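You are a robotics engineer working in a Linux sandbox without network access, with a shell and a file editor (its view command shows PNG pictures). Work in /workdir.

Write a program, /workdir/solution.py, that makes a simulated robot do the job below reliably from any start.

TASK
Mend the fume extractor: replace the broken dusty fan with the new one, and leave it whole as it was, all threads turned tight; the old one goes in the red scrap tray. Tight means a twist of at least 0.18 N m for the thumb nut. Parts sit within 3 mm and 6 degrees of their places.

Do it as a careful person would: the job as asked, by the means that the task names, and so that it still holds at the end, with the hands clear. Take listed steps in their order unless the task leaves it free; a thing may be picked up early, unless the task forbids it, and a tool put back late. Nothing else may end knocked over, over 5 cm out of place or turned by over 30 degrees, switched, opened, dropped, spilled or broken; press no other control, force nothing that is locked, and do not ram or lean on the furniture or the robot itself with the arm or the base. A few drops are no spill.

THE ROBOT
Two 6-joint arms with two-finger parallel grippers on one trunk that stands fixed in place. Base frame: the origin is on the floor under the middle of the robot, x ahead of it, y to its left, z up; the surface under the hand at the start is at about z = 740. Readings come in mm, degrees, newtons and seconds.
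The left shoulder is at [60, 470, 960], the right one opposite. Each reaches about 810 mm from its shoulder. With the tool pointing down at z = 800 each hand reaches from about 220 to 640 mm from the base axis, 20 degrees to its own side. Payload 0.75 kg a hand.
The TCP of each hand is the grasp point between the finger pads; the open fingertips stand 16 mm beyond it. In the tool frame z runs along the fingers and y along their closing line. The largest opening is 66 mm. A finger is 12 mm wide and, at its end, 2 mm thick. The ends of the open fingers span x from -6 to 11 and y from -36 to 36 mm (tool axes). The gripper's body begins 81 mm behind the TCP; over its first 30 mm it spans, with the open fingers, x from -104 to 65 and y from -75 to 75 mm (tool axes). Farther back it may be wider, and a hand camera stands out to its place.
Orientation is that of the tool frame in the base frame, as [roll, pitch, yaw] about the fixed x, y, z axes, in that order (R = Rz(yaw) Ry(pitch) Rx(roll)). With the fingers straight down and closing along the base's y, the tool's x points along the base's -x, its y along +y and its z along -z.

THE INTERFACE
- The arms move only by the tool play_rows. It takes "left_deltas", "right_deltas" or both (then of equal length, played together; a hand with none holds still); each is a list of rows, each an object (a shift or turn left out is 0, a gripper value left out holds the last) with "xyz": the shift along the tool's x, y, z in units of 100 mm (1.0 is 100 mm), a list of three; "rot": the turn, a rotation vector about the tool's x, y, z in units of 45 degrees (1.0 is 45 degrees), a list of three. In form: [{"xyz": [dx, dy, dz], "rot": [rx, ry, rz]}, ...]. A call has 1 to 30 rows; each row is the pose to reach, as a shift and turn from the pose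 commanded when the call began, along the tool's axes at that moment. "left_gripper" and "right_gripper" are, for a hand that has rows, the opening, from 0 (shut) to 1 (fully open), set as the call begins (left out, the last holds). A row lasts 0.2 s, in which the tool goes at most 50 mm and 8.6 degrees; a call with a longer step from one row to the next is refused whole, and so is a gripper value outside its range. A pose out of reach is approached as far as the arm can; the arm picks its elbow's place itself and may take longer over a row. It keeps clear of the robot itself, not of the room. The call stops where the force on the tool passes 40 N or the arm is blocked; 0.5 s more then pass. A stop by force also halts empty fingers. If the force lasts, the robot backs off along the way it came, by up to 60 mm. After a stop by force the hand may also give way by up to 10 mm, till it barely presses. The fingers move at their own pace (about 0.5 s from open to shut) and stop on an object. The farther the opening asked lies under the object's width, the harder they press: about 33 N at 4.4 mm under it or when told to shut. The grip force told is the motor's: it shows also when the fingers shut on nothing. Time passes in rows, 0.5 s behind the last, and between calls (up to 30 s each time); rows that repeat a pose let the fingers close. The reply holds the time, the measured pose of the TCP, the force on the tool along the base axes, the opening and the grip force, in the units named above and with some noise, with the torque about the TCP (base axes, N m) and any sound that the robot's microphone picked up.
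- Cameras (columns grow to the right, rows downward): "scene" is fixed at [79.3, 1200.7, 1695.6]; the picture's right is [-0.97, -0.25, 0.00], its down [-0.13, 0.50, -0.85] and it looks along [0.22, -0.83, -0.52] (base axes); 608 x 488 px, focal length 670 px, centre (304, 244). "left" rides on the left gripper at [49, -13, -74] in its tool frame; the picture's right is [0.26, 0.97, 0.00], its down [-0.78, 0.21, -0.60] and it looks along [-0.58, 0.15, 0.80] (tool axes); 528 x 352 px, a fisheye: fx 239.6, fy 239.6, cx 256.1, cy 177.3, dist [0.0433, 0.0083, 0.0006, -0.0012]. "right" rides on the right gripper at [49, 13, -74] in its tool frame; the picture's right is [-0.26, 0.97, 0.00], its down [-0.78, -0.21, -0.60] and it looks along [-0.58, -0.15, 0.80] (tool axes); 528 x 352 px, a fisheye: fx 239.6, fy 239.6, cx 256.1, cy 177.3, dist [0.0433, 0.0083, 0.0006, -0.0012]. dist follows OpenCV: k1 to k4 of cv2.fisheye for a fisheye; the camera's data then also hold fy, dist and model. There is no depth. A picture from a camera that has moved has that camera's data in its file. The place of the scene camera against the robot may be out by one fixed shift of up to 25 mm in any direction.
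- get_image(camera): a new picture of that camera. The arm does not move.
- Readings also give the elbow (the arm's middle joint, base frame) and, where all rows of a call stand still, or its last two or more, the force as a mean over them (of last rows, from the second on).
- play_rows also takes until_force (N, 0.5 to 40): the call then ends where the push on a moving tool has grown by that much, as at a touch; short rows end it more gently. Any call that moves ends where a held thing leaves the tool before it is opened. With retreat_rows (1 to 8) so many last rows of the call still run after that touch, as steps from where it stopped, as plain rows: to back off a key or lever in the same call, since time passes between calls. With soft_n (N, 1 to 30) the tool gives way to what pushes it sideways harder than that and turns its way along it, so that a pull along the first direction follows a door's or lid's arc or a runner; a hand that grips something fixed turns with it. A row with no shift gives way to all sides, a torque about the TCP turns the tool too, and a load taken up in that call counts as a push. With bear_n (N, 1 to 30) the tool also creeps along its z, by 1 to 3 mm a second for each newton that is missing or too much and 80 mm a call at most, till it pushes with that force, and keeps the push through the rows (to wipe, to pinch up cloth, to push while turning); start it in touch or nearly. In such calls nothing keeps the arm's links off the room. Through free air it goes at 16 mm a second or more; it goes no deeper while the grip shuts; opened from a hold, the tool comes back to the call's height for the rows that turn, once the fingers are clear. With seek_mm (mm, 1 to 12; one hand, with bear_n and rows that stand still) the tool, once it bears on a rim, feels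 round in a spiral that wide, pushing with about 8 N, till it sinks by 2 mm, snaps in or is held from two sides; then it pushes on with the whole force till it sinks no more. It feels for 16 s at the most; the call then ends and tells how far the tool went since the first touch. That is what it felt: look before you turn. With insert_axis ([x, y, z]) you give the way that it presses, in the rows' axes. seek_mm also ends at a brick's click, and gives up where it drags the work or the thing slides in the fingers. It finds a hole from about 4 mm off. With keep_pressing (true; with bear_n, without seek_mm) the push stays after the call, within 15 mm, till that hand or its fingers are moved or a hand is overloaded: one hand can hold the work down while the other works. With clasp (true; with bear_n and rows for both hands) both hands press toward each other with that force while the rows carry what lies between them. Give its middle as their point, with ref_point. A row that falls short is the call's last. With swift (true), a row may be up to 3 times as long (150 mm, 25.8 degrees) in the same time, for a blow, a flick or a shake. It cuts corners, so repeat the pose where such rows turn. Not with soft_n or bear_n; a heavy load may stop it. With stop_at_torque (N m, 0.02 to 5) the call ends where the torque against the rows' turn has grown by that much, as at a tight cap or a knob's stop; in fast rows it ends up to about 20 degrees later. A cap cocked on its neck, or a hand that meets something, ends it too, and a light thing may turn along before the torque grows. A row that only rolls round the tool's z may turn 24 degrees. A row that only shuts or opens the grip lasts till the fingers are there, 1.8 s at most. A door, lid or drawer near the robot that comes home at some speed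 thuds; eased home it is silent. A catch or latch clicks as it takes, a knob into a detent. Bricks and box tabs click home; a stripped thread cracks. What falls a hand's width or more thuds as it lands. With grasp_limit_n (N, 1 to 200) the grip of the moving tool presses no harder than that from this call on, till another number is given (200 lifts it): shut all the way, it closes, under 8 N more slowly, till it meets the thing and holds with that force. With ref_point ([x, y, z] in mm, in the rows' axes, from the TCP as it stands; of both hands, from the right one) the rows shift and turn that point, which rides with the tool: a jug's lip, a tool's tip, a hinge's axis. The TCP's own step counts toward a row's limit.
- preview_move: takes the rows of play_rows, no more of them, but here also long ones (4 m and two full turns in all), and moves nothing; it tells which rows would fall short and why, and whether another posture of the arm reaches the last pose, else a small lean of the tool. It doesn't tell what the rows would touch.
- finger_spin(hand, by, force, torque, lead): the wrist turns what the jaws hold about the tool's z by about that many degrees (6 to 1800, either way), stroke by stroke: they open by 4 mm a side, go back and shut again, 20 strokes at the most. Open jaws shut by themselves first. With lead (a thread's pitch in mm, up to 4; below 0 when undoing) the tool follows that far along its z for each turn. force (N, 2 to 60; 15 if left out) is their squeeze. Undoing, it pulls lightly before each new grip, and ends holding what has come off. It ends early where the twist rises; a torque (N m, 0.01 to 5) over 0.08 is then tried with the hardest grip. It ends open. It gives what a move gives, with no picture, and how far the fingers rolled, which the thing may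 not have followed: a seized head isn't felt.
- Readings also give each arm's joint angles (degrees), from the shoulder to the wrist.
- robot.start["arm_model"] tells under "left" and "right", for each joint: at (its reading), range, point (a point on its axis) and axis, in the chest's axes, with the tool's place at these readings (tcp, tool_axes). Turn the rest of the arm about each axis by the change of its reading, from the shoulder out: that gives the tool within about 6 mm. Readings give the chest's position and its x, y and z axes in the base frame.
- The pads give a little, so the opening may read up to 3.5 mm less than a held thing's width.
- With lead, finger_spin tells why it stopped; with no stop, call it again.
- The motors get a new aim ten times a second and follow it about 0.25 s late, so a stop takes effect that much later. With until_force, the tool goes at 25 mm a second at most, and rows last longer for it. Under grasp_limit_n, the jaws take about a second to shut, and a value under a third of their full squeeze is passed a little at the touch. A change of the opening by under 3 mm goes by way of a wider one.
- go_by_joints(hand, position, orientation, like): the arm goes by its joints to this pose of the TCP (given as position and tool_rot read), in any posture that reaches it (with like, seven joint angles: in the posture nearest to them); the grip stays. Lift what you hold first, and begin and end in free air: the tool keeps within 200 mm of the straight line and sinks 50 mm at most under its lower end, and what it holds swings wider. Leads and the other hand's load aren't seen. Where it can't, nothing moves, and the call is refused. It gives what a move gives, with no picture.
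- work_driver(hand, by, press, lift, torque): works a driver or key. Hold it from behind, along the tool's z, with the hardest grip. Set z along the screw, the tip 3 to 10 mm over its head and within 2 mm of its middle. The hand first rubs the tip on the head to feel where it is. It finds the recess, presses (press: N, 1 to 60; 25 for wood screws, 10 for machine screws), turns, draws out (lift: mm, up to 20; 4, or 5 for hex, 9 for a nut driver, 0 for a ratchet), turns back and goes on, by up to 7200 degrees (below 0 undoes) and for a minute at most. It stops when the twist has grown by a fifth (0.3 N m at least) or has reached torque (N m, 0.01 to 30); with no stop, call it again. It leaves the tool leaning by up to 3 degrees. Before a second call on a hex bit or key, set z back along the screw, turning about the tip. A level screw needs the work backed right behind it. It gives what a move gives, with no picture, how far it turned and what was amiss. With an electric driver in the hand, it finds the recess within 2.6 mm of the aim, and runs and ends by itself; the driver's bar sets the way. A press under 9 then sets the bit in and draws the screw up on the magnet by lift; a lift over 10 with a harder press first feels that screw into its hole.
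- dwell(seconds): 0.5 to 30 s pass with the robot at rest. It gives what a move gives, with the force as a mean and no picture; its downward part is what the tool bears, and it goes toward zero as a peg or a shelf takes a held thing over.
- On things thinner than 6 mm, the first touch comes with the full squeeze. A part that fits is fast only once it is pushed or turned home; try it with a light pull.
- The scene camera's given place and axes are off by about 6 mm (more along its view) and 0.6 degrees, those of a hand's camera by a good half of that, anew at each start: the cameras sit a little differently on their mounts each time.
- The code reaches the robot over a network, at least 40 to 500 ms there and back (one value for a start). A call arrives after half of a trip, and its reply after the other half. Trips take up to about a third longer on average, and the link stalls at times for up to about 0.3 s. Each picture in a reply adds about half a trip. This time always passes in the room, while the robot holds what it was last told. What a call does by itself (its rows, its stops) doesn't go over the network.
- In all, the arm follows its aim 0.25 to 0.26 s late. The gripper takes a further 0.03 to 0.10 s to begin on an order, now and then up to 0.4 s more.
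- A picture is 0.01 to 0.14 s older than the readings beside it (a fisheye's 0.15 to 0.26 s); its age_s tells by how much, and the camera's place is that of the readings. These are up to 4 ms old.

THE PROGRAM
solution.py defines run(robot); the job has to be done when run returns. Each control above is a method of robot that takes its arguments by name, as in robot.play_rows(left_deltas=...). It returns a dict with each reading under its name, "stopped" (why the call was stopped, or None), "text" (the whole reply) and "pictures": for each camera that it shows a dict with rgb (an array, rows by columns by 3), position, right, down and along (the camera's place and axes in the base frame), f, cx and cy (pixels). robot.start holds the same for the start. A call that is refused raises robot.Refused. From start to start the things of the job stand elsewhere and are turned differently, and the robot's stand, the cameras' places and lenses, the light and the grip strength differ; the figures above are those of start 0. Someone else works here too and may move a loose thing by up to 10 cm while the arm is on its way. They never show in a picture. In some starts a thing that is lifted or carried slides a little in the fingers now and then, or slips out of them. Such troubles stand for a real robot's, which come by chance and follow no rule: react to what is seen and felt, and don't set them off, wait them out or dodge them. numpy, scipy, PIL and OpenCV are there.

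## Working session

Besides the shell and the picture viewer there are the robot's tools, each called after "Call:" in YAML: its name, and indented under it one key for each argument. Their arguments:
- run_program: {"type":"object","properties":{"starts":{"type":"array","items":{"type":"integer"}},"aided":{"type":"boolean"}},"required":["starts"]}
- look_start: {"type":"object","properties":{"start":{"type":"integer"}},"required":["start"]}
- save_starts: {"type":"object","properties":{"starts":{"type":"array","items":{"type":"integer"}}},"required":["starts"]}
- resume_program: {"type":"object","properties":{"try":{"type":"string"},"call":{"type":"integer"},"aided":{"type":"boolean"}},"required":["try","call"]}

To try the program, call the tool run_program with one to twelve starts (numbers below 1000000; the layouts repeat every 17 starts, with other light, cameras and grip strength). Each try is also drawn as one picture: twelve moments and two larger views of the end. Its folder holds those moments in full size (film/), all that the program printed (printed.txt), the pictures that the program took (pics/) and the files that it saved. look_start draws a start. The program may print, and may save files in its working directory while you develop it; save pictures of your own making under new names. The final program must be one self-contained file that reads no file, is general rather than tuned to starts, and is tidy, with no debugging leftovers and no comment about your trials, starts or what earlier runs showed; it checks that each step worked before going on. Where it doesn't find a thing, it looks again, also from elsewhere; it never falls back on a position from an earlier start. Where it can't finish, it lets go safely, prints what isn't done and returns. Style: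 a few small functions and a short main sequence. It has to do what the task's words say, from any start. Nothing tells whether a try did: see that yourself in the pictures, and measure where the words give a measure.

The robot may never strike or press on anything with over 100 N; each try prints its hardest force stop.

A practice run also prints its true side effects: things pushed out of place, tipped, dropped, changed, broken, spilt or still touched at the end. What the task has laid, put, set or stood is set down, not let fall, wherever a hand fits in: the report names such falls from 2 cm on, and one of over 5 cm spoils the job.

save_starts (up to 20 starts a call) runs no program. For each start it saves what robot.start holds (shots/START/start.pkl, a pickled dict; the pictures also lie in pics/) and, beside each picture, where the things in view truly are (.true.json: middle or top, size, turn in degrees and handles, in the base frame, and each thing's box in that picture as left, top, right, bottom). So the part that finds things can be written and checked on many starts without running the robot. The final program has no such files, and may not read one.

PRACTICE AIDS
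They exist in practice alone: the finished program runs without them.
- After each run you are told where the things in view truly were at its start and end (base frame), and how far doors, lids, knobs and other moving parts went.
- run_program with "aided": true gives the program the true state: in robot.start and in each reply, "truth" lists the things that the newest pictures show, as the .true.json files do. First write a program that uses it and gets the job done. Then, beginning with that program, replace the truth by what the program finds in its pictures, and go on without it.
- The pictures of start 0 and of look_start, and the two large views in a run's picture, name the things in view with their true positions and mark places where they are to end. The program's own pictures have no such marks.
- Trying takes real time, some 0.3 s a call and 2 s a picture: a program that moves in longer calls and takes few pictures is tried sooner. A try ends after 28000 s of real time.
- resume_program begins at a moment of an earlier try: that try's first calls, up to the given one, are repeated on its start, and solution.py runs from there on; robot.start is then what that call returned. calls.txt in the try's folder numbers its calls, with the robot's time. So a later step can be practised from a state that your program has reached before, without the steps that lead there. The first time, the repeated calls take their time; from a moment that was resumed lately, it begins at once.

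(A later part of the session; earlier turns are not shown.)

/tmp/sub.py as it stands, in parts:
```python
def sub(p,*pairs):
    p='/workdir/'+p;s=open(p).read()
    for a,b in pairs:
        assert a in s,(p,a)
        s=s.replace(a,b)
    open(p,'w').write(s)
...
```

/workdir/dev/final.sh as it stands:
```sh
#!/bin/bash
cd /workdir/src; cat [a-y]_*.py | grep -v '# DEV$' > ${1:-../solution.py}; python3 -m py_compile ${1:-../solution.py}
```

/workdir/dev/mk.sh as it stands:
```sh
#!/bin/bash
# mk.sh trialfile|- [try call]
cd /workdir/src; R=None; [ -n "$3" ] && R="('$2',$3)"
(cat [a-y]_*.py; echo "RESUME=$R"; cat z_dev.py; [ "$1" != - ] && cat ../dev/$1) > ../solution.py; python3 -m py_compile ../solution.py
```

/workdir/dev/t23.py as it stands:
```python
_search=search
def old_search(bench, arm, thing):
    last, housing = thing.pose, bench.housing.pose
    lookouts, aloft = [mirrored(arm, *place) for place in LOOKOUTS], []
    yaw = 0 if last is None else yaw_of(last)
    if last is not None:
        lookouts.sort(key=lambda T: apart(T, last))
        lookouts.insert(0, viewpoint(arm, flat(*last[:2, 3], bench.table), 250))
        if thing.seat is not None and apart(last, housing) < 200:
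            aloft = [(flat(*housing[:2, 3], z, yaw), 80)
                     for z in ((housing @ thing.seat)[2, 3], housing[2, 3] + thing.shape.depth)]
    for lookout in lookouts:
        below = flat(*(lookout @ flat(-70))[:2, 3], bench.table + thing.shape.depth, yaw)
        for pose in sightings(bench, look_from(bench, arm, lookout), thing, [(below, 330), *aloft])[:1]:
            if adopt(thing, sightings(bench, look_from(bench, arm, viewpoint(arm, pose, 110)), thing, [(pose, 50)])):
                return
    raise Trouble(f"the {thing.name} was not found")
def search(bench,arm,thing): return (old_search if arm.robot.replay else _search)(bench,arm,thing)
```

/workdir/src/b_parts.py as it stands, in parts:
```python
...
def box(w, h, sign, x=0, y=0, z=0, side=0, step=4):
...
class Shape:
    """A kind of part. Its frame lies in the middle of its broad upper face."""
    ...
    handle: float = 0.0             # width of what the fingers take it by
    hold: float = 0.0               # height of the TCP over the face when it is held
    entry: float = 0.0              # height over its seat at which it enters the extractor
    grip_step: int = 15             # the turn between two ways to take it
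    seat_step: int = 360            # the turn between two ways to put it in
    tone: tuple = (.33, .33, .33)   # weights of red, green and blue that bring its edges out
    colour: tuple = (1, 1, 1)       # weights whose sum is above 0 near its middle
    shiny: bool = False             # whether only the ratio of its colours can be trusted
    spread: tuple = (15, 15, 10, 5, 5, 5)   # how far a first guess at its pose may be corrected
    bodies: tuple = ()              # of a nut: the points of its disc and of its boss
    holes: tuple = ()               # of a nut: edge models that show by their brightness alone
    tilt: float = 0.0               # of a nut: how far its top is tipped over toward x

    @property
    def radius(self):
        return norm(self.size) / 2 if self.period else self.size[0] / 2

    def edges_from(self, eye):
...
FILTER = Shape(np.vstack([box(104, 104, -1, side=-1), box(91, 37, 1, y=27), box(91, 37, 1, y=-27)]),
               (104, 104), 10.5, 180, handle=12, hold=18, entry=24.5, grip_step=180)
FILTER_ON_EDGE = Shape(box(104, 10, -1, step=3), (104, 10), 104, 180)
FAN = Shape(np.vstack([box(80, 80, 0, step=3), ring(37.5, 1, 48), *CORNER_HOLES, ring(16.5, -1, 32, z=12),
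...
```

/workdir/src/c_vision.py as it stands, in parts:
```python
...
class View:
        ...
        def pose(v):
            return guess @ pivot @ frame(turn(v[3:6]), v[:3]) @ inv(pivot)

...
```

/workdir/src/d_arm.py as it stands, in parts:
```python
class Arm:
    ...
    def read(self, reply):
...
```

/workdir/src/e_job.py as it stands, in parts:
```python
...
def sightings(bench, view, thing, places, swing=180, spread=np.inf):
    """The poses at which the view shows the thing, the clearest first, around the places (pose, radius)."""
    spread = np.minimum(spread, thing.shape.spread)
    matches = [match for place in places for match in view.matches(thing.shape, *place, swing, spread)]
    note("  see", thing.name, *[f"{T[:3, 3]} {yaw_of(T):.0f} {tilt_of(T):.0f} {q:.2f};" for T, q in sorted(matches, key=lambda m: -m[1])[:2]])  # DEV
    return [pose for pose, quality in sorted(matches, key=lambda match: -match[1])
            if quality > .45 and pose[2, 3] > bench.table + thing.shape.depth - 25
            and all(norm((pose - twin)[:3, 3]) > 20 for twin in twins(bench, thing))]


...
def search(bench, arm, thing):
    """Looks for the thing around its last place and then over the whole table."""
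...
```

```bash
cd /workdir; python3 - <<'E'
exec(open('/tmp/sub.py').read())
sub('src/b_parts.py',
 ("    spread: tuple = (15, 15, 10, 5, 5, 5)   # how far a first guess at its pose may be corrected\n",
  "    quality: float = .45            # the share of its edges that must be seen for it to count as found\n    spread: tuple = (15, 15, 10, 5, 5, 5)   # how far a first guess at its pose may be corrected\n"),
 ("handle=12, hold=18, entry=24.5, grip_step=180)","handle=12, hold=18, entry=24.5, grip_step=180, quality=.62)"),
 ("FILTER_ON_EDGE = Shape(box(104, 10, -1, step=3), (104, 10), 104, 180)","FILTER_ON_EDGE = Shape(box(104, 10, -1, step=3), (104, 10), 104, 180, quality=.62)"))
sub('src/e_job.py',("if quality > .45 and pose[2, 3]","if quality > thing.shape.quality and pose[2, 3]"))
E
dev/mk.sh t23.py 038_start76 427; grep -n "see filter" runs/03[2-8]*/log.txt | awk '{print $0}' | python3 -c "
import sys,re
v=[]
for l in sys.stdin:
    m=re.search(r'see filter \[(.*?)\] (\S+) (\S+) ([\d.]+);',l)
    if m and '038_start76' not in l: v.append((float(m[4]),l[:150]))
v.sort()
print(len(v))
for x in v[:15]: print(x)
"
```

```text
173
(0.82, 'runs/032_start72/log.txt:171:[522]   see filter [357.94 -82.49 802.18] 13 0 0.82; [357.94 -82.49 802.18] 13 0 0.82;\n')
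(0.82, 'runs/034_start75/log.txt:150:[495]   see filter [ 461.18 -154.33  802.77] -94 0 0.82; [ 461.18 -154.33  802.77] -94 0 0.82;\n')
(0.83, 'runs/038_start89/log.txt:163:[502]   see filter [357.58 -80.87 801.78] 12 0 0.83; [357.58 -80.87 801.78] 12 0 0.83;\n')
(0.86, 'runs/032_start67/log.txt:102:[323]   see filter [ 320.18 -270.29  803.18] -46 0 0.86; [ 320.18 -270.3   803.18] -46 0 0.86;\n')
(0.86, 'runs/038_start85/log.txt:157:[508]   see filter [ 445.6  -169.77  803.41] -81 1 0.86; [ 445.6  -169.77  803.41] -81 1 0.86;\n')
(0.86, 'runs/038_start89/log.txt:109:[356]   see filter [357.61 -82.14 801.67] 12 0 0.86; [357.58 -82.16 801.68] 12 0 0.85;\n')
(0.87, 'runs/032_start67/log.txt:145:[440]   see filter [ 320.75 -269.8   803.28] -46 0 0.87; [ 320.75 -269.8   803.28] -46 0 0.87;\n')
(0.87, 'runs/034_start80/log.txt:109:[380]   see filter [ 406.04 -113.5   802.73] -80 0 0.87; [ 406.04 -113.51  802.73] -80 0 0.87;\n')
(0.87, 'runs/034_start81/log.txt:103:[338]   see filter [ 367.63 -137.19  802.69] -67 0 0.87; [ 367.63 -137.19  802.69] -67 0 0.87;\n')
(0.87, 'runs/034_start85/log.txt:104:[348]   see filter [ 445.51 -168.16  803.75] -82 0 0.87; [ 445.5  -168.14  803.75] -82 0 0.87;\n')
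(0.87, 'runs/038_start85/log.txt:103:[348]   see filter [ 445.26 -168.86  803.17] -81 0 0.87; [ 445.26 -168.89  803.18] -81 1 0.87;\n')
(0.88, 'runs/032_start62/log.txt:110:[356]   see filter [ 325.95 -649.35  750.06] -30 0 0.88; [ 325.95 -649.35  750.06] -30 0 0.88;\n')
(0.88, 'runs/034_start80/log.txt:174:[571]   see filter [ 405.55 -113.18  802.96] -80 0 0.88; [ 405.55 -113.18  802.96] -80 0 0.88;\n')
(0.88, 'runs/034_start84/log.txt:102:[323]   see filter [ 321.34 -269.01  803.03] -48 1 0.88; [ 321.34 -269.01  803.03] -48 1 0.88;\n')
(0.88, 'runs/034_start84/log.txt:154:[467]   see filter [ 322.18 -269.32  802.9 ] -48 0 0.88; [ 322.18 -269.32  802.9 ] -48 0 0.88;\n')
```

Call:
resume_program:
  try: "038_start76"
  call: 427
  aided: true

```text
start 76: the program ran to its end; ended at 1374 s after 445 calls; force stops 0; side effects: none; picture: runs/041_start76/film.png
truly, at the start (base frame, mm): extractor housing middle [324.0, -239.0, 789.0], turned -69.0 degrees; new fan middle [477.0, -376.0, 758.0], turned -55.0 degrees; carbon filter middle [324.0, -239.0, 805.0], turned -69.0 degrees; extractor grille middle [324.0, -239.0, 828.0], turned -69.0 degrees; thumb nut middle [302.0, -182.0, 829.0], turned -69.0 degrees; thumb nut middle [347.0, -297.0, 829.0], turned -69.0 degrees; scrap top [303.0, -35.0, 744.0], turned -91.0 degrees; red scrap tray middle [303.0, -35.0, 755.0], turned -91.0 degrees; leaflet middle [651.0, -72.0, 873.0], turned -85.0 degrees; safety goggles middle [680.0, -618.0, 777.0], turned -105.0 degrees
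truly, at the end (base frame, mm): extractor housing middle [321.0, -240.0, 789.0], turned -67.0 degrees; carbon filter middle [321.0, -240.0, 805.0], turned -67.0 degrees; extractor grille middle [322.0, -240.0, 828.0], turned -67.0 degrees; thumb nut middle [297.0, -183.0, 829.0], turned -87.0 degrees; thumb nut middle [345.0, -297.0, 829.0], turned -104.0 degrees; broken dusty fan middle [303.0, -35.0, 762.0], turned -90.0 degrees; scrap top [303.0, -35.0, 744.0], turned -91.0 degrees; yellow plug middle [334.0, 460.0, 746.0], turned -90.0 degrees; green plug middle [334.0, 346.0, 746.0], turned -90.0 degrees
The extractor is mended.
```

```bash
cd /workdir; grep -v '>>' runs/041_start76/log.txt | sed -n '/^\[427\]/,$p' | head -70 | cut -c1-200; grep '>>' runs/041_start76/log.txt | sed -n '/^\[42[7-9]\]\|^\[4[3-9][0-9]\]\|^\[5[0-9][0-9]\]/p' | cut -c1-200 | head -20
```

```text
[427] TROUBLE the filter slipped out of the fingers
[434]   see filter [ 404.76 -575.14  740.88] -175 10 0.38; [ 630.2  -211.18  744.56] 97 4 0.38;
[437]   see filter [ 576.17 -210.07  746.97] 94 9 0.45; [ 581.2  -225.7   740.11] 97 6 0.45;
[440]   see filter [ 308.15 -465.99  702.27] -119 9 0.73; [ 313.12 -457.43  702.4 ] -119 9 0.71;
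[443]   see filter [ 318.69 -457.17  750.33] 150 0 0.57; [ 311.14 -452.95  751.12] 150 1 0.56;
[446]   see filter [ 302.2  -491.74  750.38] 151 4 0.54; [ 307.72 -453.65  738.69] -117 15 0.48;
[449]   see filter [ 320.08 -455.82  746.76] 151 0 0.54; [ 662.09 -245.08  758.06] 173 9 0.50;
[452]   see filter [ 343.52 -243.63  753.58] -157 5 0.56; [ 330.94 -248.17  750.51] -159 9 0.55;
[455]   see filter [ 321.85 -272.12  748.01] -158 2 0.54; [ 332.06 -243.2   755.17] -159 7 0.46;
[459]   see filter [ 570.81 -199.72  746.94] 92 4 0.42; [306.95 -19.73 753.04] 179 1 0.40;
[462]   see filter [ 396.98 -549.53  843.24] -176 2 1.00; [ 522.06 -273.28  841.73] 94 0 0.84;
[465]   see filter [ 398.68 -549.68  842.34] -176 1 1.00; [ 398.68 -549.68  842.34] -176 1 1.00;
[468]   see filter [ 398.35 -550.18  840.7 ] -176 1 0.88; [ 398.35 -550.18  840.7 ] -176 1 0.88;
[471]   face 90 0.35 0.53
[480]   see filter [ 395.54 -492.49  752.24] -175 2 0.93; [ 405.48 -491.67  751.82] -175 2 0.68;
[483]   see filter [ 394.57 -492.53  751.72] -175 2 0.94; [ 394.57 -492.53  751.73] -175 2 0.94;
[486]   see filter [ 394.79 -493.11  752.13] -175 2 0.90; [ 394.79 -493.11  752.13] -175 2 0.90;
[489]   see filter [ 394.78 -493.06  752.19] -175 2 0.91; [ 394.78 -493.06  752.19] -175 2 0.91;
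[492]   see extractor [ 326.06 -239.55  820.73] -68 0 0.94; [ 326.06 -239.55  820.73] -68 0 0.94;
[492] plan filter 597 0 roll -8.48 -71.07 [ 326.06 -239.55  801.93] yaw -68.1 tilt 0.0
[493] plan filter 597 0 roll -8.48 -71.07 [ 326.06 -239.55  801.93] yaw -68.1 tilt 0.0
[497]   see filter [ 394.99 -493.27  752.25] -175 2 0.85; [ 394.99 -493.27  752.25] -175 2 0.85;
[498]   grip at [-0.54 -0.75 -0.82] [-0.09 -0.03 -0.01  0.41  0.07 -0.61]
[503]   see extractor [ 326.57 -238.88  820.79] -68 1 0.98; [ 326.51 -238.93  820.82] -68 1 0.98;
[507]   held [  0.89   0.32 -17.32] yaw 179.8 tilt 1.3 0.87
[514]   held [  0.98   0.07 -17.08] yaw 179.9 tilt 1.0 0.81
[514] lowered filter [0.26 0.65 0.28] yaw 0.0 tilt 0.7
[518]   see filter [ 326.68 -238.98  802.35] -68 0 0.89; [ 326.68 -238.98  802.35] -68 0 0.89;
[518] placed filter [-0.3   0.79  0.42] yaw -0.1 tilt 0.0
[518] STEP fit the grille
[522]   see grille [ 304.24 -471.    742.01] -120 0 1.00; [ 304.24 -471.    742.01] -120 0 1.00;
[525]   see extractor [ 325.98 -239.26  820.64] -68 0 0.97; [ 325.98 -239.26  820.64] -68 0 0.97;
[525] plan grille 597 0 roll -0.38 -11.04 [ 325.98 -239.26  820.64] yaw -68.1 tilt 0.0
[526] plan grille 597 0 roll -0.38 -11.04 [ 325.98 -239.26  820.64] yaw -68.1 tilt 0.0
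[530]   see grille [ 304.26 -471.15  742.67] -120 0 0.97; [ 304.26 -471.15  742.67] -120 0 0.97;
[531]   grip at [-0.12  0.82 -1.24] [-0.08 -0.15 -0.64  0.1  -0.01 -0.31]
[536]   see extractor [ 327.35 -238.47  821.03] -68 0 0.93; [ 327.37 -238.45  820.99] -68 0 0.93;
[540]   held [  0.32  -0.09 -18.37] yaw -119.7 tilt 0.4 0.91
[546]   held [  0.25  -0.09 -18.27] yaw -120.0 tilt 0.5 0.95
[546] lowered grille [-0.03  0.96  0.34] yaw -0.3 tilt 0.2
[550]   see grille [ 326.37 -238.66  820.86] -68 0 0.92; [ 326.37 -238.66  820.86] -68 0 0.92;
[550] placed grille [-0.41  0.59  0.22] yaw -0.3 tilt 0.0
[550] STEP fit a thumb nut
[553]   see thumb nut [ 251.92 -647.73  755.65] -149 0 0.85; [ 252.19 -647.72  754.79] -156 0 0.85;
[556]   see extractor [ 326.67 -238.74  820.55] -68 0 0.94; [ 326.67 -238.74  820.55] -68 0 0.94;
[556] plan thumb nut 597 0 roll 0.85 -5.85 [ 349.66 -296.32  841.75] yaw -68.2 tilt 0.0
[557] plan thumb nut 597 0 roll 0.85 -5.85 [ 349.66 -296.32  841.75] yaw -68.2 tilt 0.0
[561]   see thumb nut [ 251.78 -647.1   756.5 ] -146 0 0.97; [ 251.81 -646.98  756.41] -148 0 0.95;
[562]   grip at [0.08 1.19 0.52] [ 0.15  0.12  0.07 -0.47 -0.46  0.09]
[567]   see extractor [ 326.85 -238.48  821.33] -68 0 0.98; [ 326.85 -238.48  821.33] -68 0 0.98;
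[571]   held [ 1.43 -0.14 -9.47] yaw -105.4 tilt 0.5 1.00
[577]   held [ 1.08 -0.04 -8.76] yaw -105.0 tilt 1.2 0.83
[577] lowered thumb nut [ 0.87 -0.17 -0.03] yaw 0.8 tilt 0.8
[581]   see thumb nut [ 349.16 -297.37  842.43] -66 0 0.92; [ 349.16 -297.4   842.36] -67 0 0.92;
[581] placed thumb nut [ 0.79 -0.85  0.68] yaw 1.8 tilt 0.0
[581] STEP tighten a thumb nut
[585]   see extractor [ 326.75 -239.01  820.63] -68 0 0.92; [ 326.75 -239.01  820.63] -68 0 0.92;
[592]   see thumb nut [ 349.9  -297.23  841.79] -68 0 0.90; [ 349.85 -297.22  841.66] -65 0 0.88;
[593]   grip at [ 0.3   0.07 -0.63] [-0.25 -0.09  0.18  0.39  0.03 -0.31]
[596] stroke 5.12 0.00 None [ 349.63 -297.39  846.12] [-0.05 -0.1   0.05 -0.12  0.35  0.91]
[601]   see thumb nut [ 349.43 -297.72  840.76] -75 0 0.90; [ 349.41 -297.72  840.72] -75 0 0.90;
[602]   grip at [-0.11 -0.15 -1.16] [-0.18 -0.2   0.11  0.25  0.15 -0.  ]
[605] stroke 4.25 0.00 None [ 348.93 -297.69  844.61] [-0.1  -0.3   0.12 -0.09  0.31  0.69]
[610]   see thumb nut [ 349.35 -297.98  839.88] -76 1 0.92; [ 349.36 -297.98  839.89] -77 1 0.92;
[611]   grip at [0.17 0.71 0.52] [-0.23 -0.13  0.24  0.09  0.   -0.13]
[614] stroke 3.37 0.00 None [ 349.13 -297.69  845.61] [-0.09 -0.2   0.09 -0.17  0.23  0.76]
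[619]   see thumb nut [ 349.21 -297.98  839.11] -78 0 0.92; [ 349.14 -297.96  839.  ] -78 0 0.90;
[620]   grip at [-0.1  -0.99 -0.92] [-0.11 -0.33  0.26  0.22 -0.14  0.05]
[623] stroke 2.50 0.03 None [ 348.72 -298.28  843.1 ] [-0.15 -0.33  0.15 -0.    0.27  0.44]
[628]   see thumb nut [ 348.74 -298.16  838.25] -74 0 0.93; [ 348.81 -298.18  838.36] -76 0 0.90;
```

View /workdir/runs/041_start76/film.png

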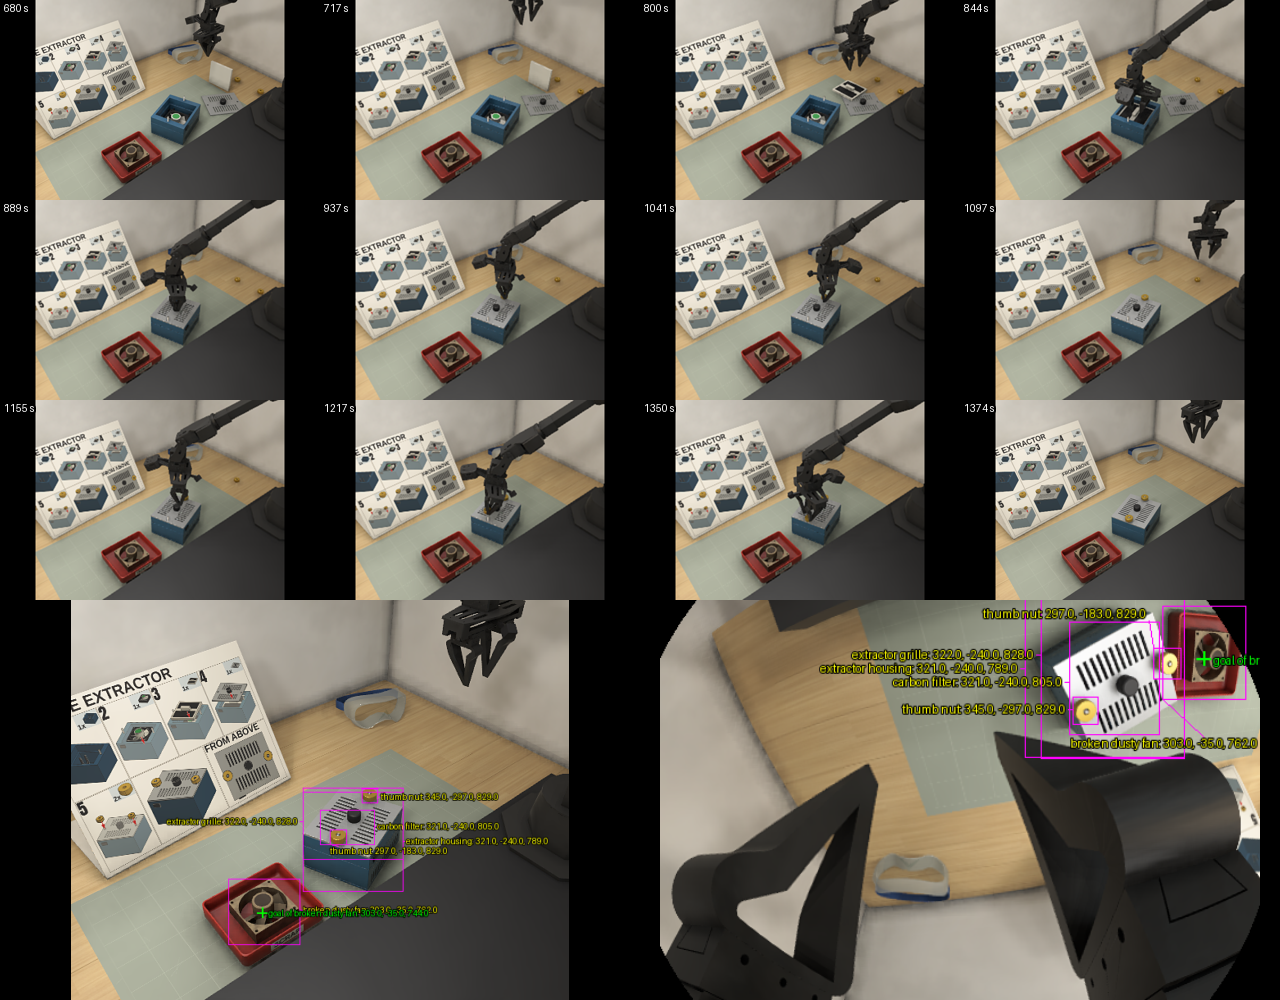

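```bash
cd /workdir; dev/mk.sh -; cat dev/sum.sh; tail -3 solution.py | cut -c1-100; grep -n '^RESUME' solution.py
```

```text
#!/bin/bash
# troubles, stuck lowerings and plans of a run
for d in /workdir/runs/$1*; do echo "== $(basename $d) $(cat $d/printed.txt | head -c 100)"; awk '/STEP/{s=$0} /TROUBLE|relay|stopped in row/ && !/torque grew/ {print substr($0,1,130)} /plan/ && !/ 597 0 / {print substr($0,1,60)} /lowered/{split($0,a,"[][]"); split(a[4],b," "); if (b[3]>5) n++} /  go 5/{g++} END{print "   stuck",n+0,"unsettled",g+0}' $d/log.txt | head -${2:-14}; done
    finally:
        note('cpu',time.process_time())
        open('log.txt','w').write('\n'.join(TXT)+'\n');pickle.dump((tap.start,CALLS),open('calls.pkl
1376:RESUME=None
```

Call:
run_program:
  starts: [95,96,97,98,99,100,101,102,103,104,105,106]
  aided: true

```text
start 95: the program ran to its end; ended at 2039 s after 1120 calls; force stops 0; side effects: none; picture: runs/042_start95/film.png
truly, at the start (base frame, mm): extractor housing middle [448.0, -128.0, 789.0], turned -130.0 degrees; new fan middle [478.0, -425.0, 758.0], turned -59.0 degrees; carbon filter middle [448.0, -128.0, 805.0], turned -130.0 degrees; extractor grille middle [448.0, -128.0, 828.0], turned -130.0 degrees; thumb nut middle [488.0, -81.0, 829.0], turned -130.0 degrees; thumb nut middle [408.0, -176.0, 829.0], turned -130.0 degrees; scrap top [441.0, 95.0, 744.0], turned -111.0 degrees; red scrap tray middle [441.0, 95.0, 755.0], turned -111.0 degrees; leaflet middle [746.0, -284.0, 873.0], turned -88.0 degrees; green plug middle [434.0, 346.0, 746.0], turned -90.0 degrees
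truly, at the end (base frame, mm): extractor housing middle [441.0, -133.0, 789.0], turned -132.0 degrees; carbon filter middle [441.0, -132.0, 805.0], turned -132.0 degrees; extractor grille middle [441.0, -132.0, 828.0], turned -131.0 degrees; thumb nut middle [483.0, -86.0, 829.0], turned -157.0 degrees; thumb nut middle [400.0, -179.0, 829.0], turned 37.0 degrees; broken dusty fan middle [442.0, 94.0, 762.0], turned -111.0 degrees; scrap top [441.0, 95.0, 744.0], turned -111.0 degrees; yellow plug middle [434.0, 460.0, 746.0], turned -90.0 degrees; green plug middle [434.0, 346.0, 746.0], turned -90.0 degrees
The extractor is mended.

start 96: the program ran to its end; ended at 1282 s after 799 calls; force stops 0; side effects: none; picture: runs/042_start96/film.png
truly, at the start (base frame, mm): extractor housing middle [396.0, -158.0, 789.0], turned -117.0 degrees; new fan middle [320.0, -370.0, 758.0], turned -52.0 degrees; carbon filter middle [396.0, -158.0, 805.0], turned -117.0 degrees; extractor grille middle [396.0, -158.0, 828.0], turned -117.0 degrees; thumb nut middle [424.0, -103.0, 829.0], turned -117.0 degrees; thumb nut middle [368.0, -213.0, 829.0], turned -117.0 degrees; scrap top [412.0, 91.0, 744.0], turned -95.0 degrees; red scrap tray middle [412.0, 91.0, 755.0], turned -95.0 degrees; green plug middle [434.0, 346.0, 746.0], turned -90.0 degrees; leaflet middle [729.0, -126.0, 873.0], turned -92.0 degrees
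truly, at the end (base frame, mm): extractor housing middle [395.0, -159.0, 789.0], turned -117.0 degrees; carbon filter middle [395.0, -158.0, 805.0], turned -117.0 degrees; extractor grille middle [396.0, -158.0, 828.0], turned -117.0 degrees; thumb nut middle [423.0, -103.0, 829.0], turned -143.0 degrees; thumb nut middle [367.0, -214.0, 829.0], turned -146.0 degrees; broken dusty fan middle [413.0, 91.0, 762.0], turned -95.0 degrees; scrap top [412.0, 91.0, 744.0], turned -95.0 degrees
The extractor is mended.

start 97: the program ran to its end; ended at 1422 s after 852 calls; force stops 0; side effects: none; picture: runs/042_start97/film.png
truly, at the start (base frame, mm): extractor housing middle [404.0, -114.0, 789.0], turned -81.0 degrees; new fan middle [461.0, -306.0, 758.0], turned 113.0 degrees; carbon filter middle [404.0, -114.0, 805.0], turned -81.0 degrees; extractor grille middle [404.0, -114.0, 828.0], turned -81.0 degrees; thumb nut middle [394.0, -52.0, 829.0], turned -81.0 degrees; thumb nut middle [414.0, -175.0, 829.0], turned -81.0 degrees; scrap top [406.0, 99.0, 744.0], turned -96.0 degrees; red scrap tray middle [406.0, 99.0, 755.0], turned -96.0 degrees; green plug middle [434.0, 346.0, 746.0], turned -90.0 degrees
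truly, at the end (base frame, mm): extractor housing middle [402.0, -114.0, 789.0], turned -79.0 degrees; carbon filter middle [402.0, -114.0, 805.0], turned -79.0 degrees; extractor grille middle [403.0, -114.0, 828.0], turned -79.0 degrees; thumb nut middle [391.0, -53.0, 829.0], turned -112.0 degrees; thumb nut middle [414.0, -175.0, 829.0], turned -99.0 degrees; broken dusty fan middle [407.0, 99.0, 762.0], turned -6.0 degrees; scrap top [406.0, 99.0, 744.0], turned -96.0 degrees; green plug middle [434.0, 346.0, 746.0], turned -90.0 degrees
The extractor is mended.

start 98: the program ran to its end; ended at 1467 s after 792 calls; force stops 0; side effects: none; picture: runs/042_start98/film.png
truly, at the start (base frame, mm): extractor housing middle [365.0, -137.0, 789.0], turned -68.0 degrees; new fan middle [488.0, -400.0, 758.0], turned -41.0 degrees; carbon filter middle [365.0, -137.0, 805.0], turned -68.0 degrees; extractor grille middle [365.0, -137.0, 828.0], turned -68.0 degrees; thumb nut middle [341.0, -79.0, 829.0], turned -68.0 degrees; thumb nut middle [388.0, -194.0, 829.0], turned -68.0 degrees; scrap top [456.0, 78.0, 744.0], turned -120.0 degrees; red scrap tray middle [456.0, 78.0, 755.0], turned -120.0 degrees; green plug middle [484.0, 396.0, 746.0], turned -90.0 degrees
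truly, at the end (base frame, mm): extractor housing middle [362.0, -140.0, 789.0], turned -69.0 degrees; carbon filter middle [363.0, -139.0, 805.0], turned -69.0 degrees; extractor grille middle [363.0, -140.0, 828.0], turned -69.0 degrees; thumb nut middle [340.0, -82.0, 829.0], turned -138.0 degrees; thumb nut middle [385.0, -198.0, 829.0], turned -100.0 degrees; broken dusty fan middle [457.0, 78.0, 762.0], turned -30.0 degrees; scrap top [456.0, 78.0, 744.0], turned -120.0 degrees; green plug middle [484.0, 396.0, 746.0], turned -90.0 degrees
The extractor is mended.

start 99: the program ran to its end; ended at 1422 s after 879 calls; force stops 0; side effects: none; picture: runs/042_start99/film.png
truly, at the start (base frame, mm): extractor housing middle [500.0, -86.0, 789.0], turned -92.0 degrees; new fan middle [397.0, -340.0, 758.0], turned 73.0 degrees; carbon filter middle [500.0, -86.0, 805.0], turned -92.0 degrees; extractor grille middle [500.0, -86.0, 828.0], turned -92.0 degrees; thumb nut middle [502.0, -24.0, 829.0], turned -92.0 degrees; thumb nut middle [498.0, -148.0, 829.0], turned -92.0 degrees; scrap top [493.0, 142.0, 744.0], turned -91.0 degrees; red scrap tray middle [493.0, 142.0, 755.0], turned -91.0 degrees; green plug middle [384.0, 396.0, 746.0], turned -90.0 degrees; leaflet middle [700.0, -110.0, 873.0], turned -83.0 degrees
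truly, at the end (base frame, mm): extractor housing middle [490.0, -89.0, 789.0], turned -93.0 degrees; carbon filter middle [490.0, -89.0, 805.0], turned -93.0 degrees; extractor grille middle [491.0, -88.0, 828.0], turned -93.0 degrees; thumb nut middle [494.0, -27.0, 829.0], turned -119.0 degrees; thumb nut middle [487.0, -151.0, 829.0], turned -128.0 degrees; broken dusty fan middle [495.0, 140.0, 762.0], turned -1.0 degrees; scrap top [493.0, 142.0, 744.0], turned -91.0 degrees; green plug middle [384.0, 396.0, 746.0], turned -90.0 degrees; yellow plug middle [384.0, 510.0, 746.0], turned -90.0 degrees
The extractor is mended.

start 100: the program ran to its end; ended at 1352 s after 871 calls; force stops 0; side effects: none; picture: runs/042_start100/film.png
truly, at the start (base frame, mm): extractor housing middle [457.0, -225.0, 789.0], turned -79.0 degrees; new fan middle [406.0, -412.0, 758.0], turned -25.0 degrees; carbon filter middle [457.0, -225.0, 805.0], turned -79.0 degrees; extractor grille middle [457.0, -225.0, 828.0], turned -79.0 degrees; thumb nut middle [445.0, -164.0, 829.0], turned -79.0 degrees; thumb nut middle [468.0, -286.0, 829.0], turned -79.0 degrees; scrap top [455.0, 125.0, 744.0], turned -73.0 degrees; red scrap tray middle [455.0, 125.0, 755.0], turned -73.0 degrees; leaflet middle [690.0, -277.0, 873.0], turned -90.0 degrees
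truly, at the end (base frame, mm): extractor housing middle [455.0, -225.0, 789.0], turned -79.0 degrees; carbon filter middle [455.0, -224.0, 805.0], turned -79.0 degrees; extractor grille middle [456.0, -224.0, 828.0], turned -79.0 degrees; thumb nut middle [443.0, -164.0, 829.0], turned -106.0 degrees; broken dusty fan middle [457.0, 126.0, 762.0], turned -73.0 degrees; scrap top [455.0, 125.0, 744.0], turned -73.0 degrees; yellow plug middle [484.0, 460.0, 746.0], turned -90.0 degrees; green plug middle [484.0, 346.0, 746.0], turned -90.0 degrees
The extractor is mended.

start 101: the program ran to its end; ended at 1277 s after 791 calls; force stops 0; side effects: none; picture: runs/042_start101/film.png
truly, at the start (base frame, mm): extractor housing middle [320.0, -270.0, 789.0], turned -48.0 degrees; new fan middle [400.0, -507.0, 758.0], turned -71.0 degrees; carbon filter middle [320.0, -270.0, 805.0], turned -48.0 degrees; extractor grille middle [320.0, -270.0, 828.0], turned -48.0 degrees; thumb nut middle [278.0, -224.0, 829.0], turned -48.0 degrees; thumb nut middle [361.0, -316.0, 829.0], turned -48.0 degrees; scrap top [318.0, -29.0, 744.0], turned 57.0 degrees; red scrap tray middle [318.0, -29.0, 755.0], turned 57.0 degrees; leaflet middle [623.0, -130.0, 873.0], turned -97.0 degrees; green plug middle [334.0, 296.0, 746.0], turned -90.0 degrees
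truly, at the end (base frame, mm): extractor housing middle [319.0, -272.0, 789.0], turned -48.0 degrees; new fan middle [319.0, -272.0, 772.0], turned -48.0 degrees; carbon filter middle [320.0, -272.0, 805.0], turned -48.0 degrees; extractor grille middle [320.0, -271.0, 828.0], turned -48.0 degrees; thumb nut middle [278.0, -226.0, 829.0], turned -80.0 degrees; thumb nut middle [361.0, -318.0, 829.0], turned -79.0 degrees; broken dusty fan middle [318.0, -29.0, 762.0], turned -33.0 degrees; scrap top [318.0, -29.0, 744.0], turned 57.0 degrees; yellow plug middle [334.0, 410.0, 746.0], turned -90.0 degrees; green plug middle [334.0, 296.0, 746.0], turned -90.0 degrees; wiring chart middle [644.0, 590.0, 906.0], turned -90.0 degrees
The extractor is mended.

start 102: the program ran to its end; ended at 1166 s after 764 calls; force stops 0; side effects: none; picture: runs/042_start102/film.png
truly, at the start (base frame, mm): extractor housing middle [449.0, -167.0, 789.0], turned -81.0 degrees; new fan middle [275.0, -235.0, 758.0], turned 161.0 degrees; carbon filter middle [449.0, -167.0, 805.0], turned -81.0 degrees; extractor grille middle [449.0, -167.0, 828.0], turned -81.0 degrees; thumb nut middle [439.0, -105.0, 829.0], turned -81.0 degrees; thumb nut middle [458.0, -228.0, 829.0], turned -81.0 degrees; scrap top [375.0, 46.0, 744.0], turned -95.0 degrees; red scrap tray middle [375.0, 46.0, 755.0], turned -95.0 degrees; leaflet middle [657.0, -20.0, 873.0], turned -97.0 degrees; green plug middle [384.0, 396.0, 746.0], turned -90.0 degrees
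truly, at the end (base frame, mm): extractor housing middle [444.0, -168.0, 789.0], turned -82.0 degrees; new fan middle [444.0, -168.0, 772.0], turned -172.0 degrees; carbon filter middle [445.0, -167.0, 805.0], turned -82.0 degrees; extractor grille middle [444.0, -168.0, 828.0], turned -82.0 degrees; thumb nut middle [435.0, -106.0, 829.0], turned -101.0 degrees; thumb nut middle [453.0, -229.0, 829.0], turned -122.0 degrees; broken dusty fan middle [375.0, 49.0, 762.0], turned -95.0 degrees; scrap top [375.0, 47.0, 744.0], turned -95.0 degrees; green plug middle [384.0, 396.0, 746.0], turned -90.0 degrees; yellow plug middle [384.0, 510.0, 746.0], turned -90.0 degrees
The extractor is mended.

start 103: the program ran to its end; ended at 1236 s after 783 calls; force stops 0; side effects: none; picture: runs/042_start103/film.png
truly, at the start (base frame, mm): extractor housing middle [323.0, -176.0, 789.0], turned -64.0 degrees; new fan middle [471.0, -381.0, 758.0], turned 13.0 degrees; carbon filter middle [323.0, -176.0, 805.0], turned -64.0 degrees; extractor grille middle [323.0, -176.0, 828.0], turned -64.0 degrees; thumb nut middle [296.0, -120.0, 829.0], turned -64.0 degrees; thumb nut middle [350.0, -232.0, 829.0], turned -64.0 degrees; scrap top [408.0, 173.0, 744.0], turned -68.0 degrees; red scrap tray middle [408.0, 173.0, 755.0], turned -68.0 degrees; leaflet middle [643.0, -118.0, 873.0], turned -90.0 degrees; green plug middle [384.0, 396.0, 746.0], turned -90.0 degrees
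truly, at the end (base frame, mm): extractor housing middle [321.0, -177.0, 789.0], turned -65.0 degrees; carbon filter middle [322.0, -176.0, 805.0], turned -65.0 degrees; extractor grille middle [321.0, -178.0, 828.0], turned -65.0 degrees; thumb nut middle [295.0, -121.0, 829.0], turned -91.0 degrees; thumb nut middle [348.0, -233.0, 829.0], turned -113.0 degrees; broken dusty fan middle [408.0, 172.0, 762.0], turned -68.0 degrees; scrap top [408.0, 173.0, 744.0], turned -68.0 degrees; green plug middle [384.0, 396.0, 746.0], turned -90.0 degrees; yellow plug middle [384.0, 510.0, 746.0], turned -90.0 degrees; red scrap tray middle [408.0, 173.0, 755.0], turned -68.0 degrees
The extractor is mended.

start 104: the program ran to its end; ended at 1430 s after 834 calls; force stops 0; side effects: none; picture: runs/042_start104/film.png
truly, at the start (base frame, mm): extractor housing middle [565.0, -243.0, 789.0], turned -95.0 degrees; new fan middle [380.0, -409.0, 758.0], turned 162.0 degrees; carbon filter middle [565.0, -243.0, 805.0], turned -95.0 degrees; extractor grille middle [565.0, -243.0, 828.0], turned -95.0 degrees; thumb nut middle [570.0, -181.0, 829.0], turned -95.0 degrees; thumb nut middle [560.0, -304.0, 829.0], turned -95.0 degrees; scrap top [482.0, -3.0, 744.0], turned -84.0 degrees; red scrap tray middle [482.0, -3.0, 755.0], turned -84.0 degrees; green plug middle [484.0, 346.0, 746.0], turned -90.0 degrees
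truly, at the end (base frame, mm): extractor housing middle [557.0, -240.0, 789.0], turned -102.0 degrees; new fan middle [557.0, -240.0, 772.0], turned 168.0 degrees; carbon filter middle [556.0, -239.0, 805.0], turned -102.0 degrees; extractor grille middle [557.0, -240.0, 828.0], turned -102.0 degrees; thumb nut middle [570.0, -179.0, 829.0], turned -135.0 degrees; thumb nut middle [544.0, -300.0, 829.0], turned -131.0 degrees; broken dusty fan middle [479.0, 0.0, 762.0], turned -86.0 degrees; scrap top [483.0, -3.0, 744.0], turned -85.0 degrees; yellow plug middle [484.0, 460.0, 746.0], turned -90.0 degrees; green plug middle [484.0, 346.0, 746.0], turned -90.0 degrees
The extractor is mended.

start 105: the program ran to its end; ended at 1371 s after 810 calls; force stops 0; side effects: none; picture: runs/042_start105/film.png
truly, at the start (base frame, mm): extractor housing middle [294.0, -76.0, 789.0], turned -36.0 degrees; new fan middle [495.0, -62.0, 758.0], turned 90.0 degrees; carbon filter middle [294.0, -76.0, 805.0], turned -36.0 degrees; extractor grille middle [294.0, -76.0, 828.0], turned -36.0 degrees; thumb nut middle [244.0, -39.0, 829.0], turned -36.0 degrees; thumb nut middle [344.0, -113.0, 829.0], turned -36.0 degrees; scrap top [489.0, 250.0, 744.0], turned -70.0 degrees; red scrap tray middle [489.0, 250.0, 755.0], turned -70.0 degrees; leaflet middle [713.0, 46.0, 873.0], turned -88.0 degrees; green plug middle [384.0, 496.0, 746.0], turned -90.0 degrees
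truly, at the end (base frame, mm): extractor housing middle [294.0, -77.0, 789.0], turned -37.0 degrees; new fan middle [295.0, -77.0, 772.0], turned 143.0 degrees; carbon filter middle [294.0, -77.0, 805.0], turned -37.0 degrees; extractor grille middle [295.0, -78.0, 828.0], turned -37.0 degrees; thumb nut middle [245.0, -40.0, 829.0], turned -40.0 degrees; thumb nut middle [343.0, -115.0, 829.0], turned -79.0 degrees; broken dusty fan middle [490.0, 247.0, 762.0], turned 19.0 degrees; scrap top [489.0, 250.0, 744.0], turned -70.0 degrees; green plug middle [384.0, 496.0, 746.0], turned -90.0 degrees; yellow plug middle [384.0, 610.0, 746.0], turned -90.0 degrees; red scrap tray middle [489.0, 250.0, 755.0], turned -70.0 degrees
The extractor is mended.

start 106: the program ran to its end; ended at 1240 s after 806 calls; force stops 0; side effects: none; picture: runs/042_start106/film.png
truly, at the start (base frame, mm): extractor housing middle [354.0, -84.0, 789.0], turned -167.0 degrees; new fan middle [431.0, -341.0, 758.0], turned -123.0 degrees; carbon filter middle [354.0, -84.0, 805.0], turned -167.0 degrees; extractor grille middle [354.0, -84.0, 828.0], turned -167.0 degrees; thumb nut middle [415.0, -70.0, 829.0], turned -167.0 degrees; thumb nut middle [294.0, -98.0, 829.0], turned -167.0 degrees; scrap top [329.0, 158.0, 744.0], turned -93.0 degrees; red scrap tray middle [329.0, 158.0, 755.0], turned -93.0 degrees; leaflet middle [675.0, 59.0, 873.0], turned -78.0 degrees; green plug middle [384.0, 496.0, 746.0], turned -90.0 degrees
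truly, at the end (base frame, mm): extractor housing middle [350.0, -87.0, 789.0], turned -167.0 degrees; carbon filter middle [350.0, -86.0, 805.0], turned -167.0 degrees; extractor grille middle [350.0, -86.0, 828.0], turned -167.0 degrees; thumb nut middle [410.0, -73.0, 829.0], turned 139.0 degrees; thumb nut middle [289.0, -100.0, 829.0], turned 163.0 degrees; broken dusty fan middle [325.0, 156.0, 762.0], turned 177.0 degrees; scrap top [329.0, 157.0, 744.0], turned -93.0 degrees; green plug middle [384.0, 496.0, 746.0], turned -90.0 degrees; yellow plug middle [384.0, 610.0, 746.0], turned -90.0 degrees; red scrap tray middle [329.0, 157.0, 755.0], turned -93.0 degrees
The extractor is mended.
```

```bash
cd /workdir; dev/sum.sh 042 30; python3 dev/clear.py 042 2>&1 | cut -c1-200 | head -60; grep -h "tight \|firm" runs/042_*/log.txt | grep -B1 "tight " | grep -v '^--' | cut -c1-140 | head -60
```

```text
== 042_start100 The extractor is mended.
[372] relay
[385] plan old fan 597 16 roll -26.49 -10.65 [316.    88.   
[503] TROUBLE the filter is not where it was
[525] plan filter 597 8 roll -12.05 -64.89 [ 450.79 -223.69 
[526] plan filter 597 8 roll -12.05 -64.89 [ 450.79 -223.69 
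   stuck 4 unsettled 1
== 042_start101 The extractor is mended.
[512]   >> play_rows ['stopped in row 13 (right hand): the held thing left the tool; the commanded pose is now the measured one']
[513] TROUBLE the thumb nut slipped out of the fingers
   stuck 2 unsettled 1
== 042_start102 The extractor is mended.
[376] plan old fan 597 8 roll -32.13 4.99 [376.93  48.67 767
   stuck 0 unsettled 3
== 042_start103 The extractor is mended.
[364] relay
   stuck 0 unsettled 0
== 042_start104 The extractor is mended.
[396] plan old fan 597 16 roll -12.03 -2.31 [485.35  -2.55 7
   stuck 3 unsettled 6
== 042_start105 The extractor is mended.
[406] plan old fan 597 8 roll 14.40 -2.91 [488.03 248.03 768
[436] plan new fan 597 8 roll -0.82 -40.58 [283.01 -72.13 77
[437] plan new fan 597 8 roll -0.82 -40.58 [283.01 -72.13 77
   stuck 2 unsettled 2
== 042_start106 The extractor is mended.
[408] plan old fan 597 32 roll 18.35 57.10 [331.94 156.21 76
   stuck 2 unsettled 4
== 042_start95 The extractor is mended.
[383] relay
[453]   >> play_rows ['stopped in row 15 (left hand): the held thing left the tool; the commanded pose is now the measured one']
[454] TROUBLE the old fan slipped out of the fingers
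[571] TROUBLE the filter is not where it was
[803]   >> play_rows ['stopped in row 10 (right hand): the held thing left the tool; the commanded pose is now the measured one']
[804] TROUBLE the thumb nut slipped out of the fingers
[836]   >> play_rows ['stopped in row 21 (right hand): the held thing left the tool; the commanded pose is now the measured one']
[837] TROUBLE the thumb nut slipped out of the fingers
[902] plan thumb nut 597 40 roll 116.27 -62.59 [ 328.71 -507
[962] plan thumb nut 597 40 roll -62.64 116.56 [ 328.71 -507
   stuck 0 unsettled 6
== 042_start96 The extractor is mended.
[362] relay
   stuck 1 unsettled 0
== 042_start97 The extractor is mended.
[372] relay
[471]   >> play_rows ['stopped in row 10 (right hand): the held thing left the tool; the commanded pose is now the measured one']
[472] TROUBLE the new fan slipped out of the fingers
   stuck 0 unsettled 3
== 042_start98 The extractor is mended.
[362] relay
   stuck 0 unsettled 1
== 042_start99 The extractor is mended.
[72] plan extractor 597 8 roll -1.96 -2.86 [ 443.53 -152.06 
[416] relay
[864] plan extractor 597 8 roll -1.15 -0.22 [502.14 -84.24 8
   stuck 0 unsettled 4
042_start100 carbon filter 500 -> 501 [350. -62. 752.] moved [88. -7.  0.] | hand [346.3 -53.3 879. ] [ -1.1  -0.8 -74.6] w 27.7 
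042_start104 extractor housing 61 -> 62 [ 565. -243.  789.] moved [-37. -19.   0.] | hand [ 565.6 -240.2  840.2] [-37.6 -20.3  -0.2] w 23.0 
042_start104 extractor housing 826 -> 827 [ 522. -257.  789.] moved [35. 17.  0.] | hand [ 523.6 -256.1  840.6] [34.9 18.  -0.5] w 22.7 
042_start95 extractor housing 60 -> 61 [ 448. -128.  789.] moved [-22. -18.   0.] | hand [ 447.  -126.   840.4] [-22.1 -17.9   0.2] w 23.0 
042_start95 carbon filter 568 -> 569 [ 322. -529.  752.] moved [ 27. -56.   0.] | hand [ 323.1 -529.2  881.6] [  1.1  -1.8 -76. ] w 27.5 
042_start95 carbon filter 569 -> 570 [ 349. -585.  752.] moved [ 16. -33.   0.] | hand [ 324.2 -531.   805.6] [-0.5  0.2 -0.9] w 27.5 
042_start95 extractor housing 1112 -> 1113 [ 424. -147.  789.] moved [17. 14.  0.] | hand [ 421.7 -145.   839. ] [18.4 15.1 -0.4] w 23.1 
042_start99 extractor housing 79 -> 80 [500. -86. 789.] moved [-63. -63.   0.] | hand [501.4 -94.3 839.2] [-63.3 -64.4  -0.3] w 22.9 
042_start99 extractor housing 871 -> 872 [ 430. -148.  789.] moved [60. 59.  0.] | hand [ 431.7 -156.5  840.4] [61.7 60.4 -0.6] w 23.2 
empty 887 [870.5 872.7 876.  878.6 881.5] [('042_start104', 50), ('042_start99', 67), ('042_start106', 557), ('042_start102', 47)]
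nut 109 [838.9 839.8 873.8 878.  880.6] [('042_start99', 80), ('042_start99', 872), ('042_start104', 62), ('042_start106', 167)]
fan 36 [899.4 899.6 900.1 900.7 902.5] [('042_start95', 405), ('042_start99', 527), ('042_start98', 388), ('042_start97', 394)]
filter 33 [882.3 882.5 883.2 885.1 886.8] [('042_start95', 367), ('042_start96', 346), ('042_start106', 365), ('042_start104', 370)]
[725] firm 0.01 [0.   0.   0.21 0.12 0.1  0.17 0.28 0.37 0.4 ]
[725] tight -0.08 1.10
[865] firm 0 [0.   0.   0.28 0.22 0.17 0.06 0.1  0.25 0.35 0.43]
[865] tight -0.10 0.73
[649] firm 0.02 [0.   0.   0.25 0.14 0.16 0.15 0.19 0.3  0.41 0.44]
[649] tight -0.08 0.30
[785] firm 0 [0.   0.   0.21 0.31 0.43 0.43]
[785] tight -0.08 0.00
[636] firm 0 [0.   0.   0.37 0.44]
[636] tight -0.11 -0.71
[758] firm 0.02 [0.   0.   0.35 0.24 0.41]
[758] tight -0.09 -0.10
[663] firm 0.01 [0.   0.   0.44 0.39]
[663] tight -0.12 0.63
[777] firm 0 [0.   0.   0.49 0.44]
[777] tight -0.10 0.38
[665] firm 0 [0.   0.   0.3  0.31 0.26]
[665] tight -0.10 0.06
[813] firm 0 [0.   0.   0.18 0.28 0.33 0.48]
[813] tight -0.14 -0.06
[682] firm 0 [0.   0.   0.08 0.25 0.31 0.45]
[682] tight -0.17 -0.64
[804] firm 0.00 [0.   0.   0.26 0.26 0.21 0.03 0.14 0.32 0.43 0.47]
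[804] tight -0.09 2.13
[675] firm 0 [0.   0.   0.32 0.44 0.41]
[675] tight -0.13 -0.75
[800] firm 0 [0.   0.   0.37 0.3  0.25]
[800] tight -0.10 0.16
[783] firm 0.04 [0.   0.   0.29 0.35 0.38]
[783] tight -0.08 -0.25
[1101] firm 0.03 [0.   0.   0.27 0.27 0.48]
[1101] tight -0.09 0.67
[675] firm 0.02 [0.   0.   0.36 0.39]
[675] tight -0.11 0.58
[792] firm 0 [0.   0.   0.44 0.33 0.23]
[792] tight -0.10 0.46
[709] firm 0.03 [0.   0.   0.16 0.1  0.13 0.17 0.3  0.37 0.43]
[709] tight -0.09 -1.11
[846] firm 0 [0.   0.   0.16 0.33 0.39]
[846] tight -0.15 0.56
[672] firm 0.01 [0.   0.   0.21 0.2  0.07 0.1  0.22 0.33 0.45]
[672] tight -0.09 -0.90
[786] firm 0.03 [0.   0.   0.36 0.38]
[786] tight -0.11 0.36
[737] firm 0.02 [0.   0.   0.26 0.3  0.37]
[737] tight -0.09 0.58
[859] firm 0.02 [0.   0.   0.29 0.39 0.38]
[859] tight -0.09 0.47
```

```bash
cd /workdir; rm -rf /tmp/src_042; cp -r src /tmp/src_042; dev/final.sh; wc solution.py; awk 'length>120' solution.py | head; grep -n 'DEV\|note(\|truth\|open(\|pickle\|LAGS\|keep(\|tell(' solution.py; python3 -m pyflakes solution.py 2>&1 | head; python3 - <<'E'
import ast,re,collections
src=open('solution.py').read(); t=ast.parse(src)
names=collections.Counter(re.findall(r'\w+',src))
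for n in ast.walk(t):
    if isinstance(n,(ast.FunctionDef,ast.ClassDef)) and names[n.name]<2: print('unused def',n.name)
    if isinstance(n,ast.Name) and isinstance(n.ctx,ast.Store) and names[n.id]<2: print('unused name',n.id)
    if isinstance(n,ast.alias) and names[(n.asname or n.name).split('.')[-1]]<2: print('unused import',n.name)
    if isinstance(n,ast.FunctionDef):
        used={x.id for x in ast.walk(n) if isinstance(x,ast.Name) and isinstance(x.ctx,ast.Load)}
        for a in n.args.args:
            if a.arg not in used and a.arg!='self': print('unused arg',n.name,a.arg)
        for x in ast.walk(n):
            if isinstance(x,ast.Name) and isinstance(x.ctx,ast.Store) and x.id not in used and x.id!='_': print('unused local',n.name,x.id)
print(sorted(((n.end_lineno-n.lineno+1,n.name) for n in ast.walk(t) if isinstance(n,ast.FunctionDef)),reverse=True)[:8])
E
grep -n -B3 -A3 '^# An edge model\|^GRID\|^class Arm\|^class Thing' solution.py | head -50
```

```text
 1348  8293 63524 solution.py
python3.13: No module named pyflakes
unused def run
[(28, 'candidates'), (27, 'fit'), (21, 'scrap'), (21, 'calibrate'), (20, 'lower'), (19, 'slide'), (19, 'set_upright'), (19, 'likeness')]
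76-    return norm(A[:2, 3] - B[:2, 3])
77-
78-
79:# An edge model has one row a point: place, outward normal, tangent, sign of the step in tone going
80-# outward (0: either), and whether it shows only toward the camera (1), only away (-1) or always (0).
81-
82-def line(a, b, out, sign, n, side=0):
--
211-                + [(x, y * (26 + .45 * h), 16 - h) for x in (-10, 10) for y in (-1, 1) for h in (0, 30, 60)])
212-
213-
214:GRID = np.moveaxis(np.mgrid[140:700:4, -900:300:4], 0, -1).astype(float)     # places on the table
215-
216-
217-def distances(T):
--
414-    return room * np.isin(patches, patches[below & (patches > 0)])
415-
416-
417:class Arm:
418-    """One arm with its gripper and camera. Its poses are true ones: the readings plus the joints' offsets."""
419-    JOINTS = [0, 1, 3, 4, 5, 6]
420-    # How far each joint's command must lie from its goal, when it comes from above and from below.
--
603-
604-
605-@dataclass(eq=False)
606:class Thing:
607-    name: str
608-    shape: Shape
609-    seat: np.ndarray = None     # its place in the extractor
```

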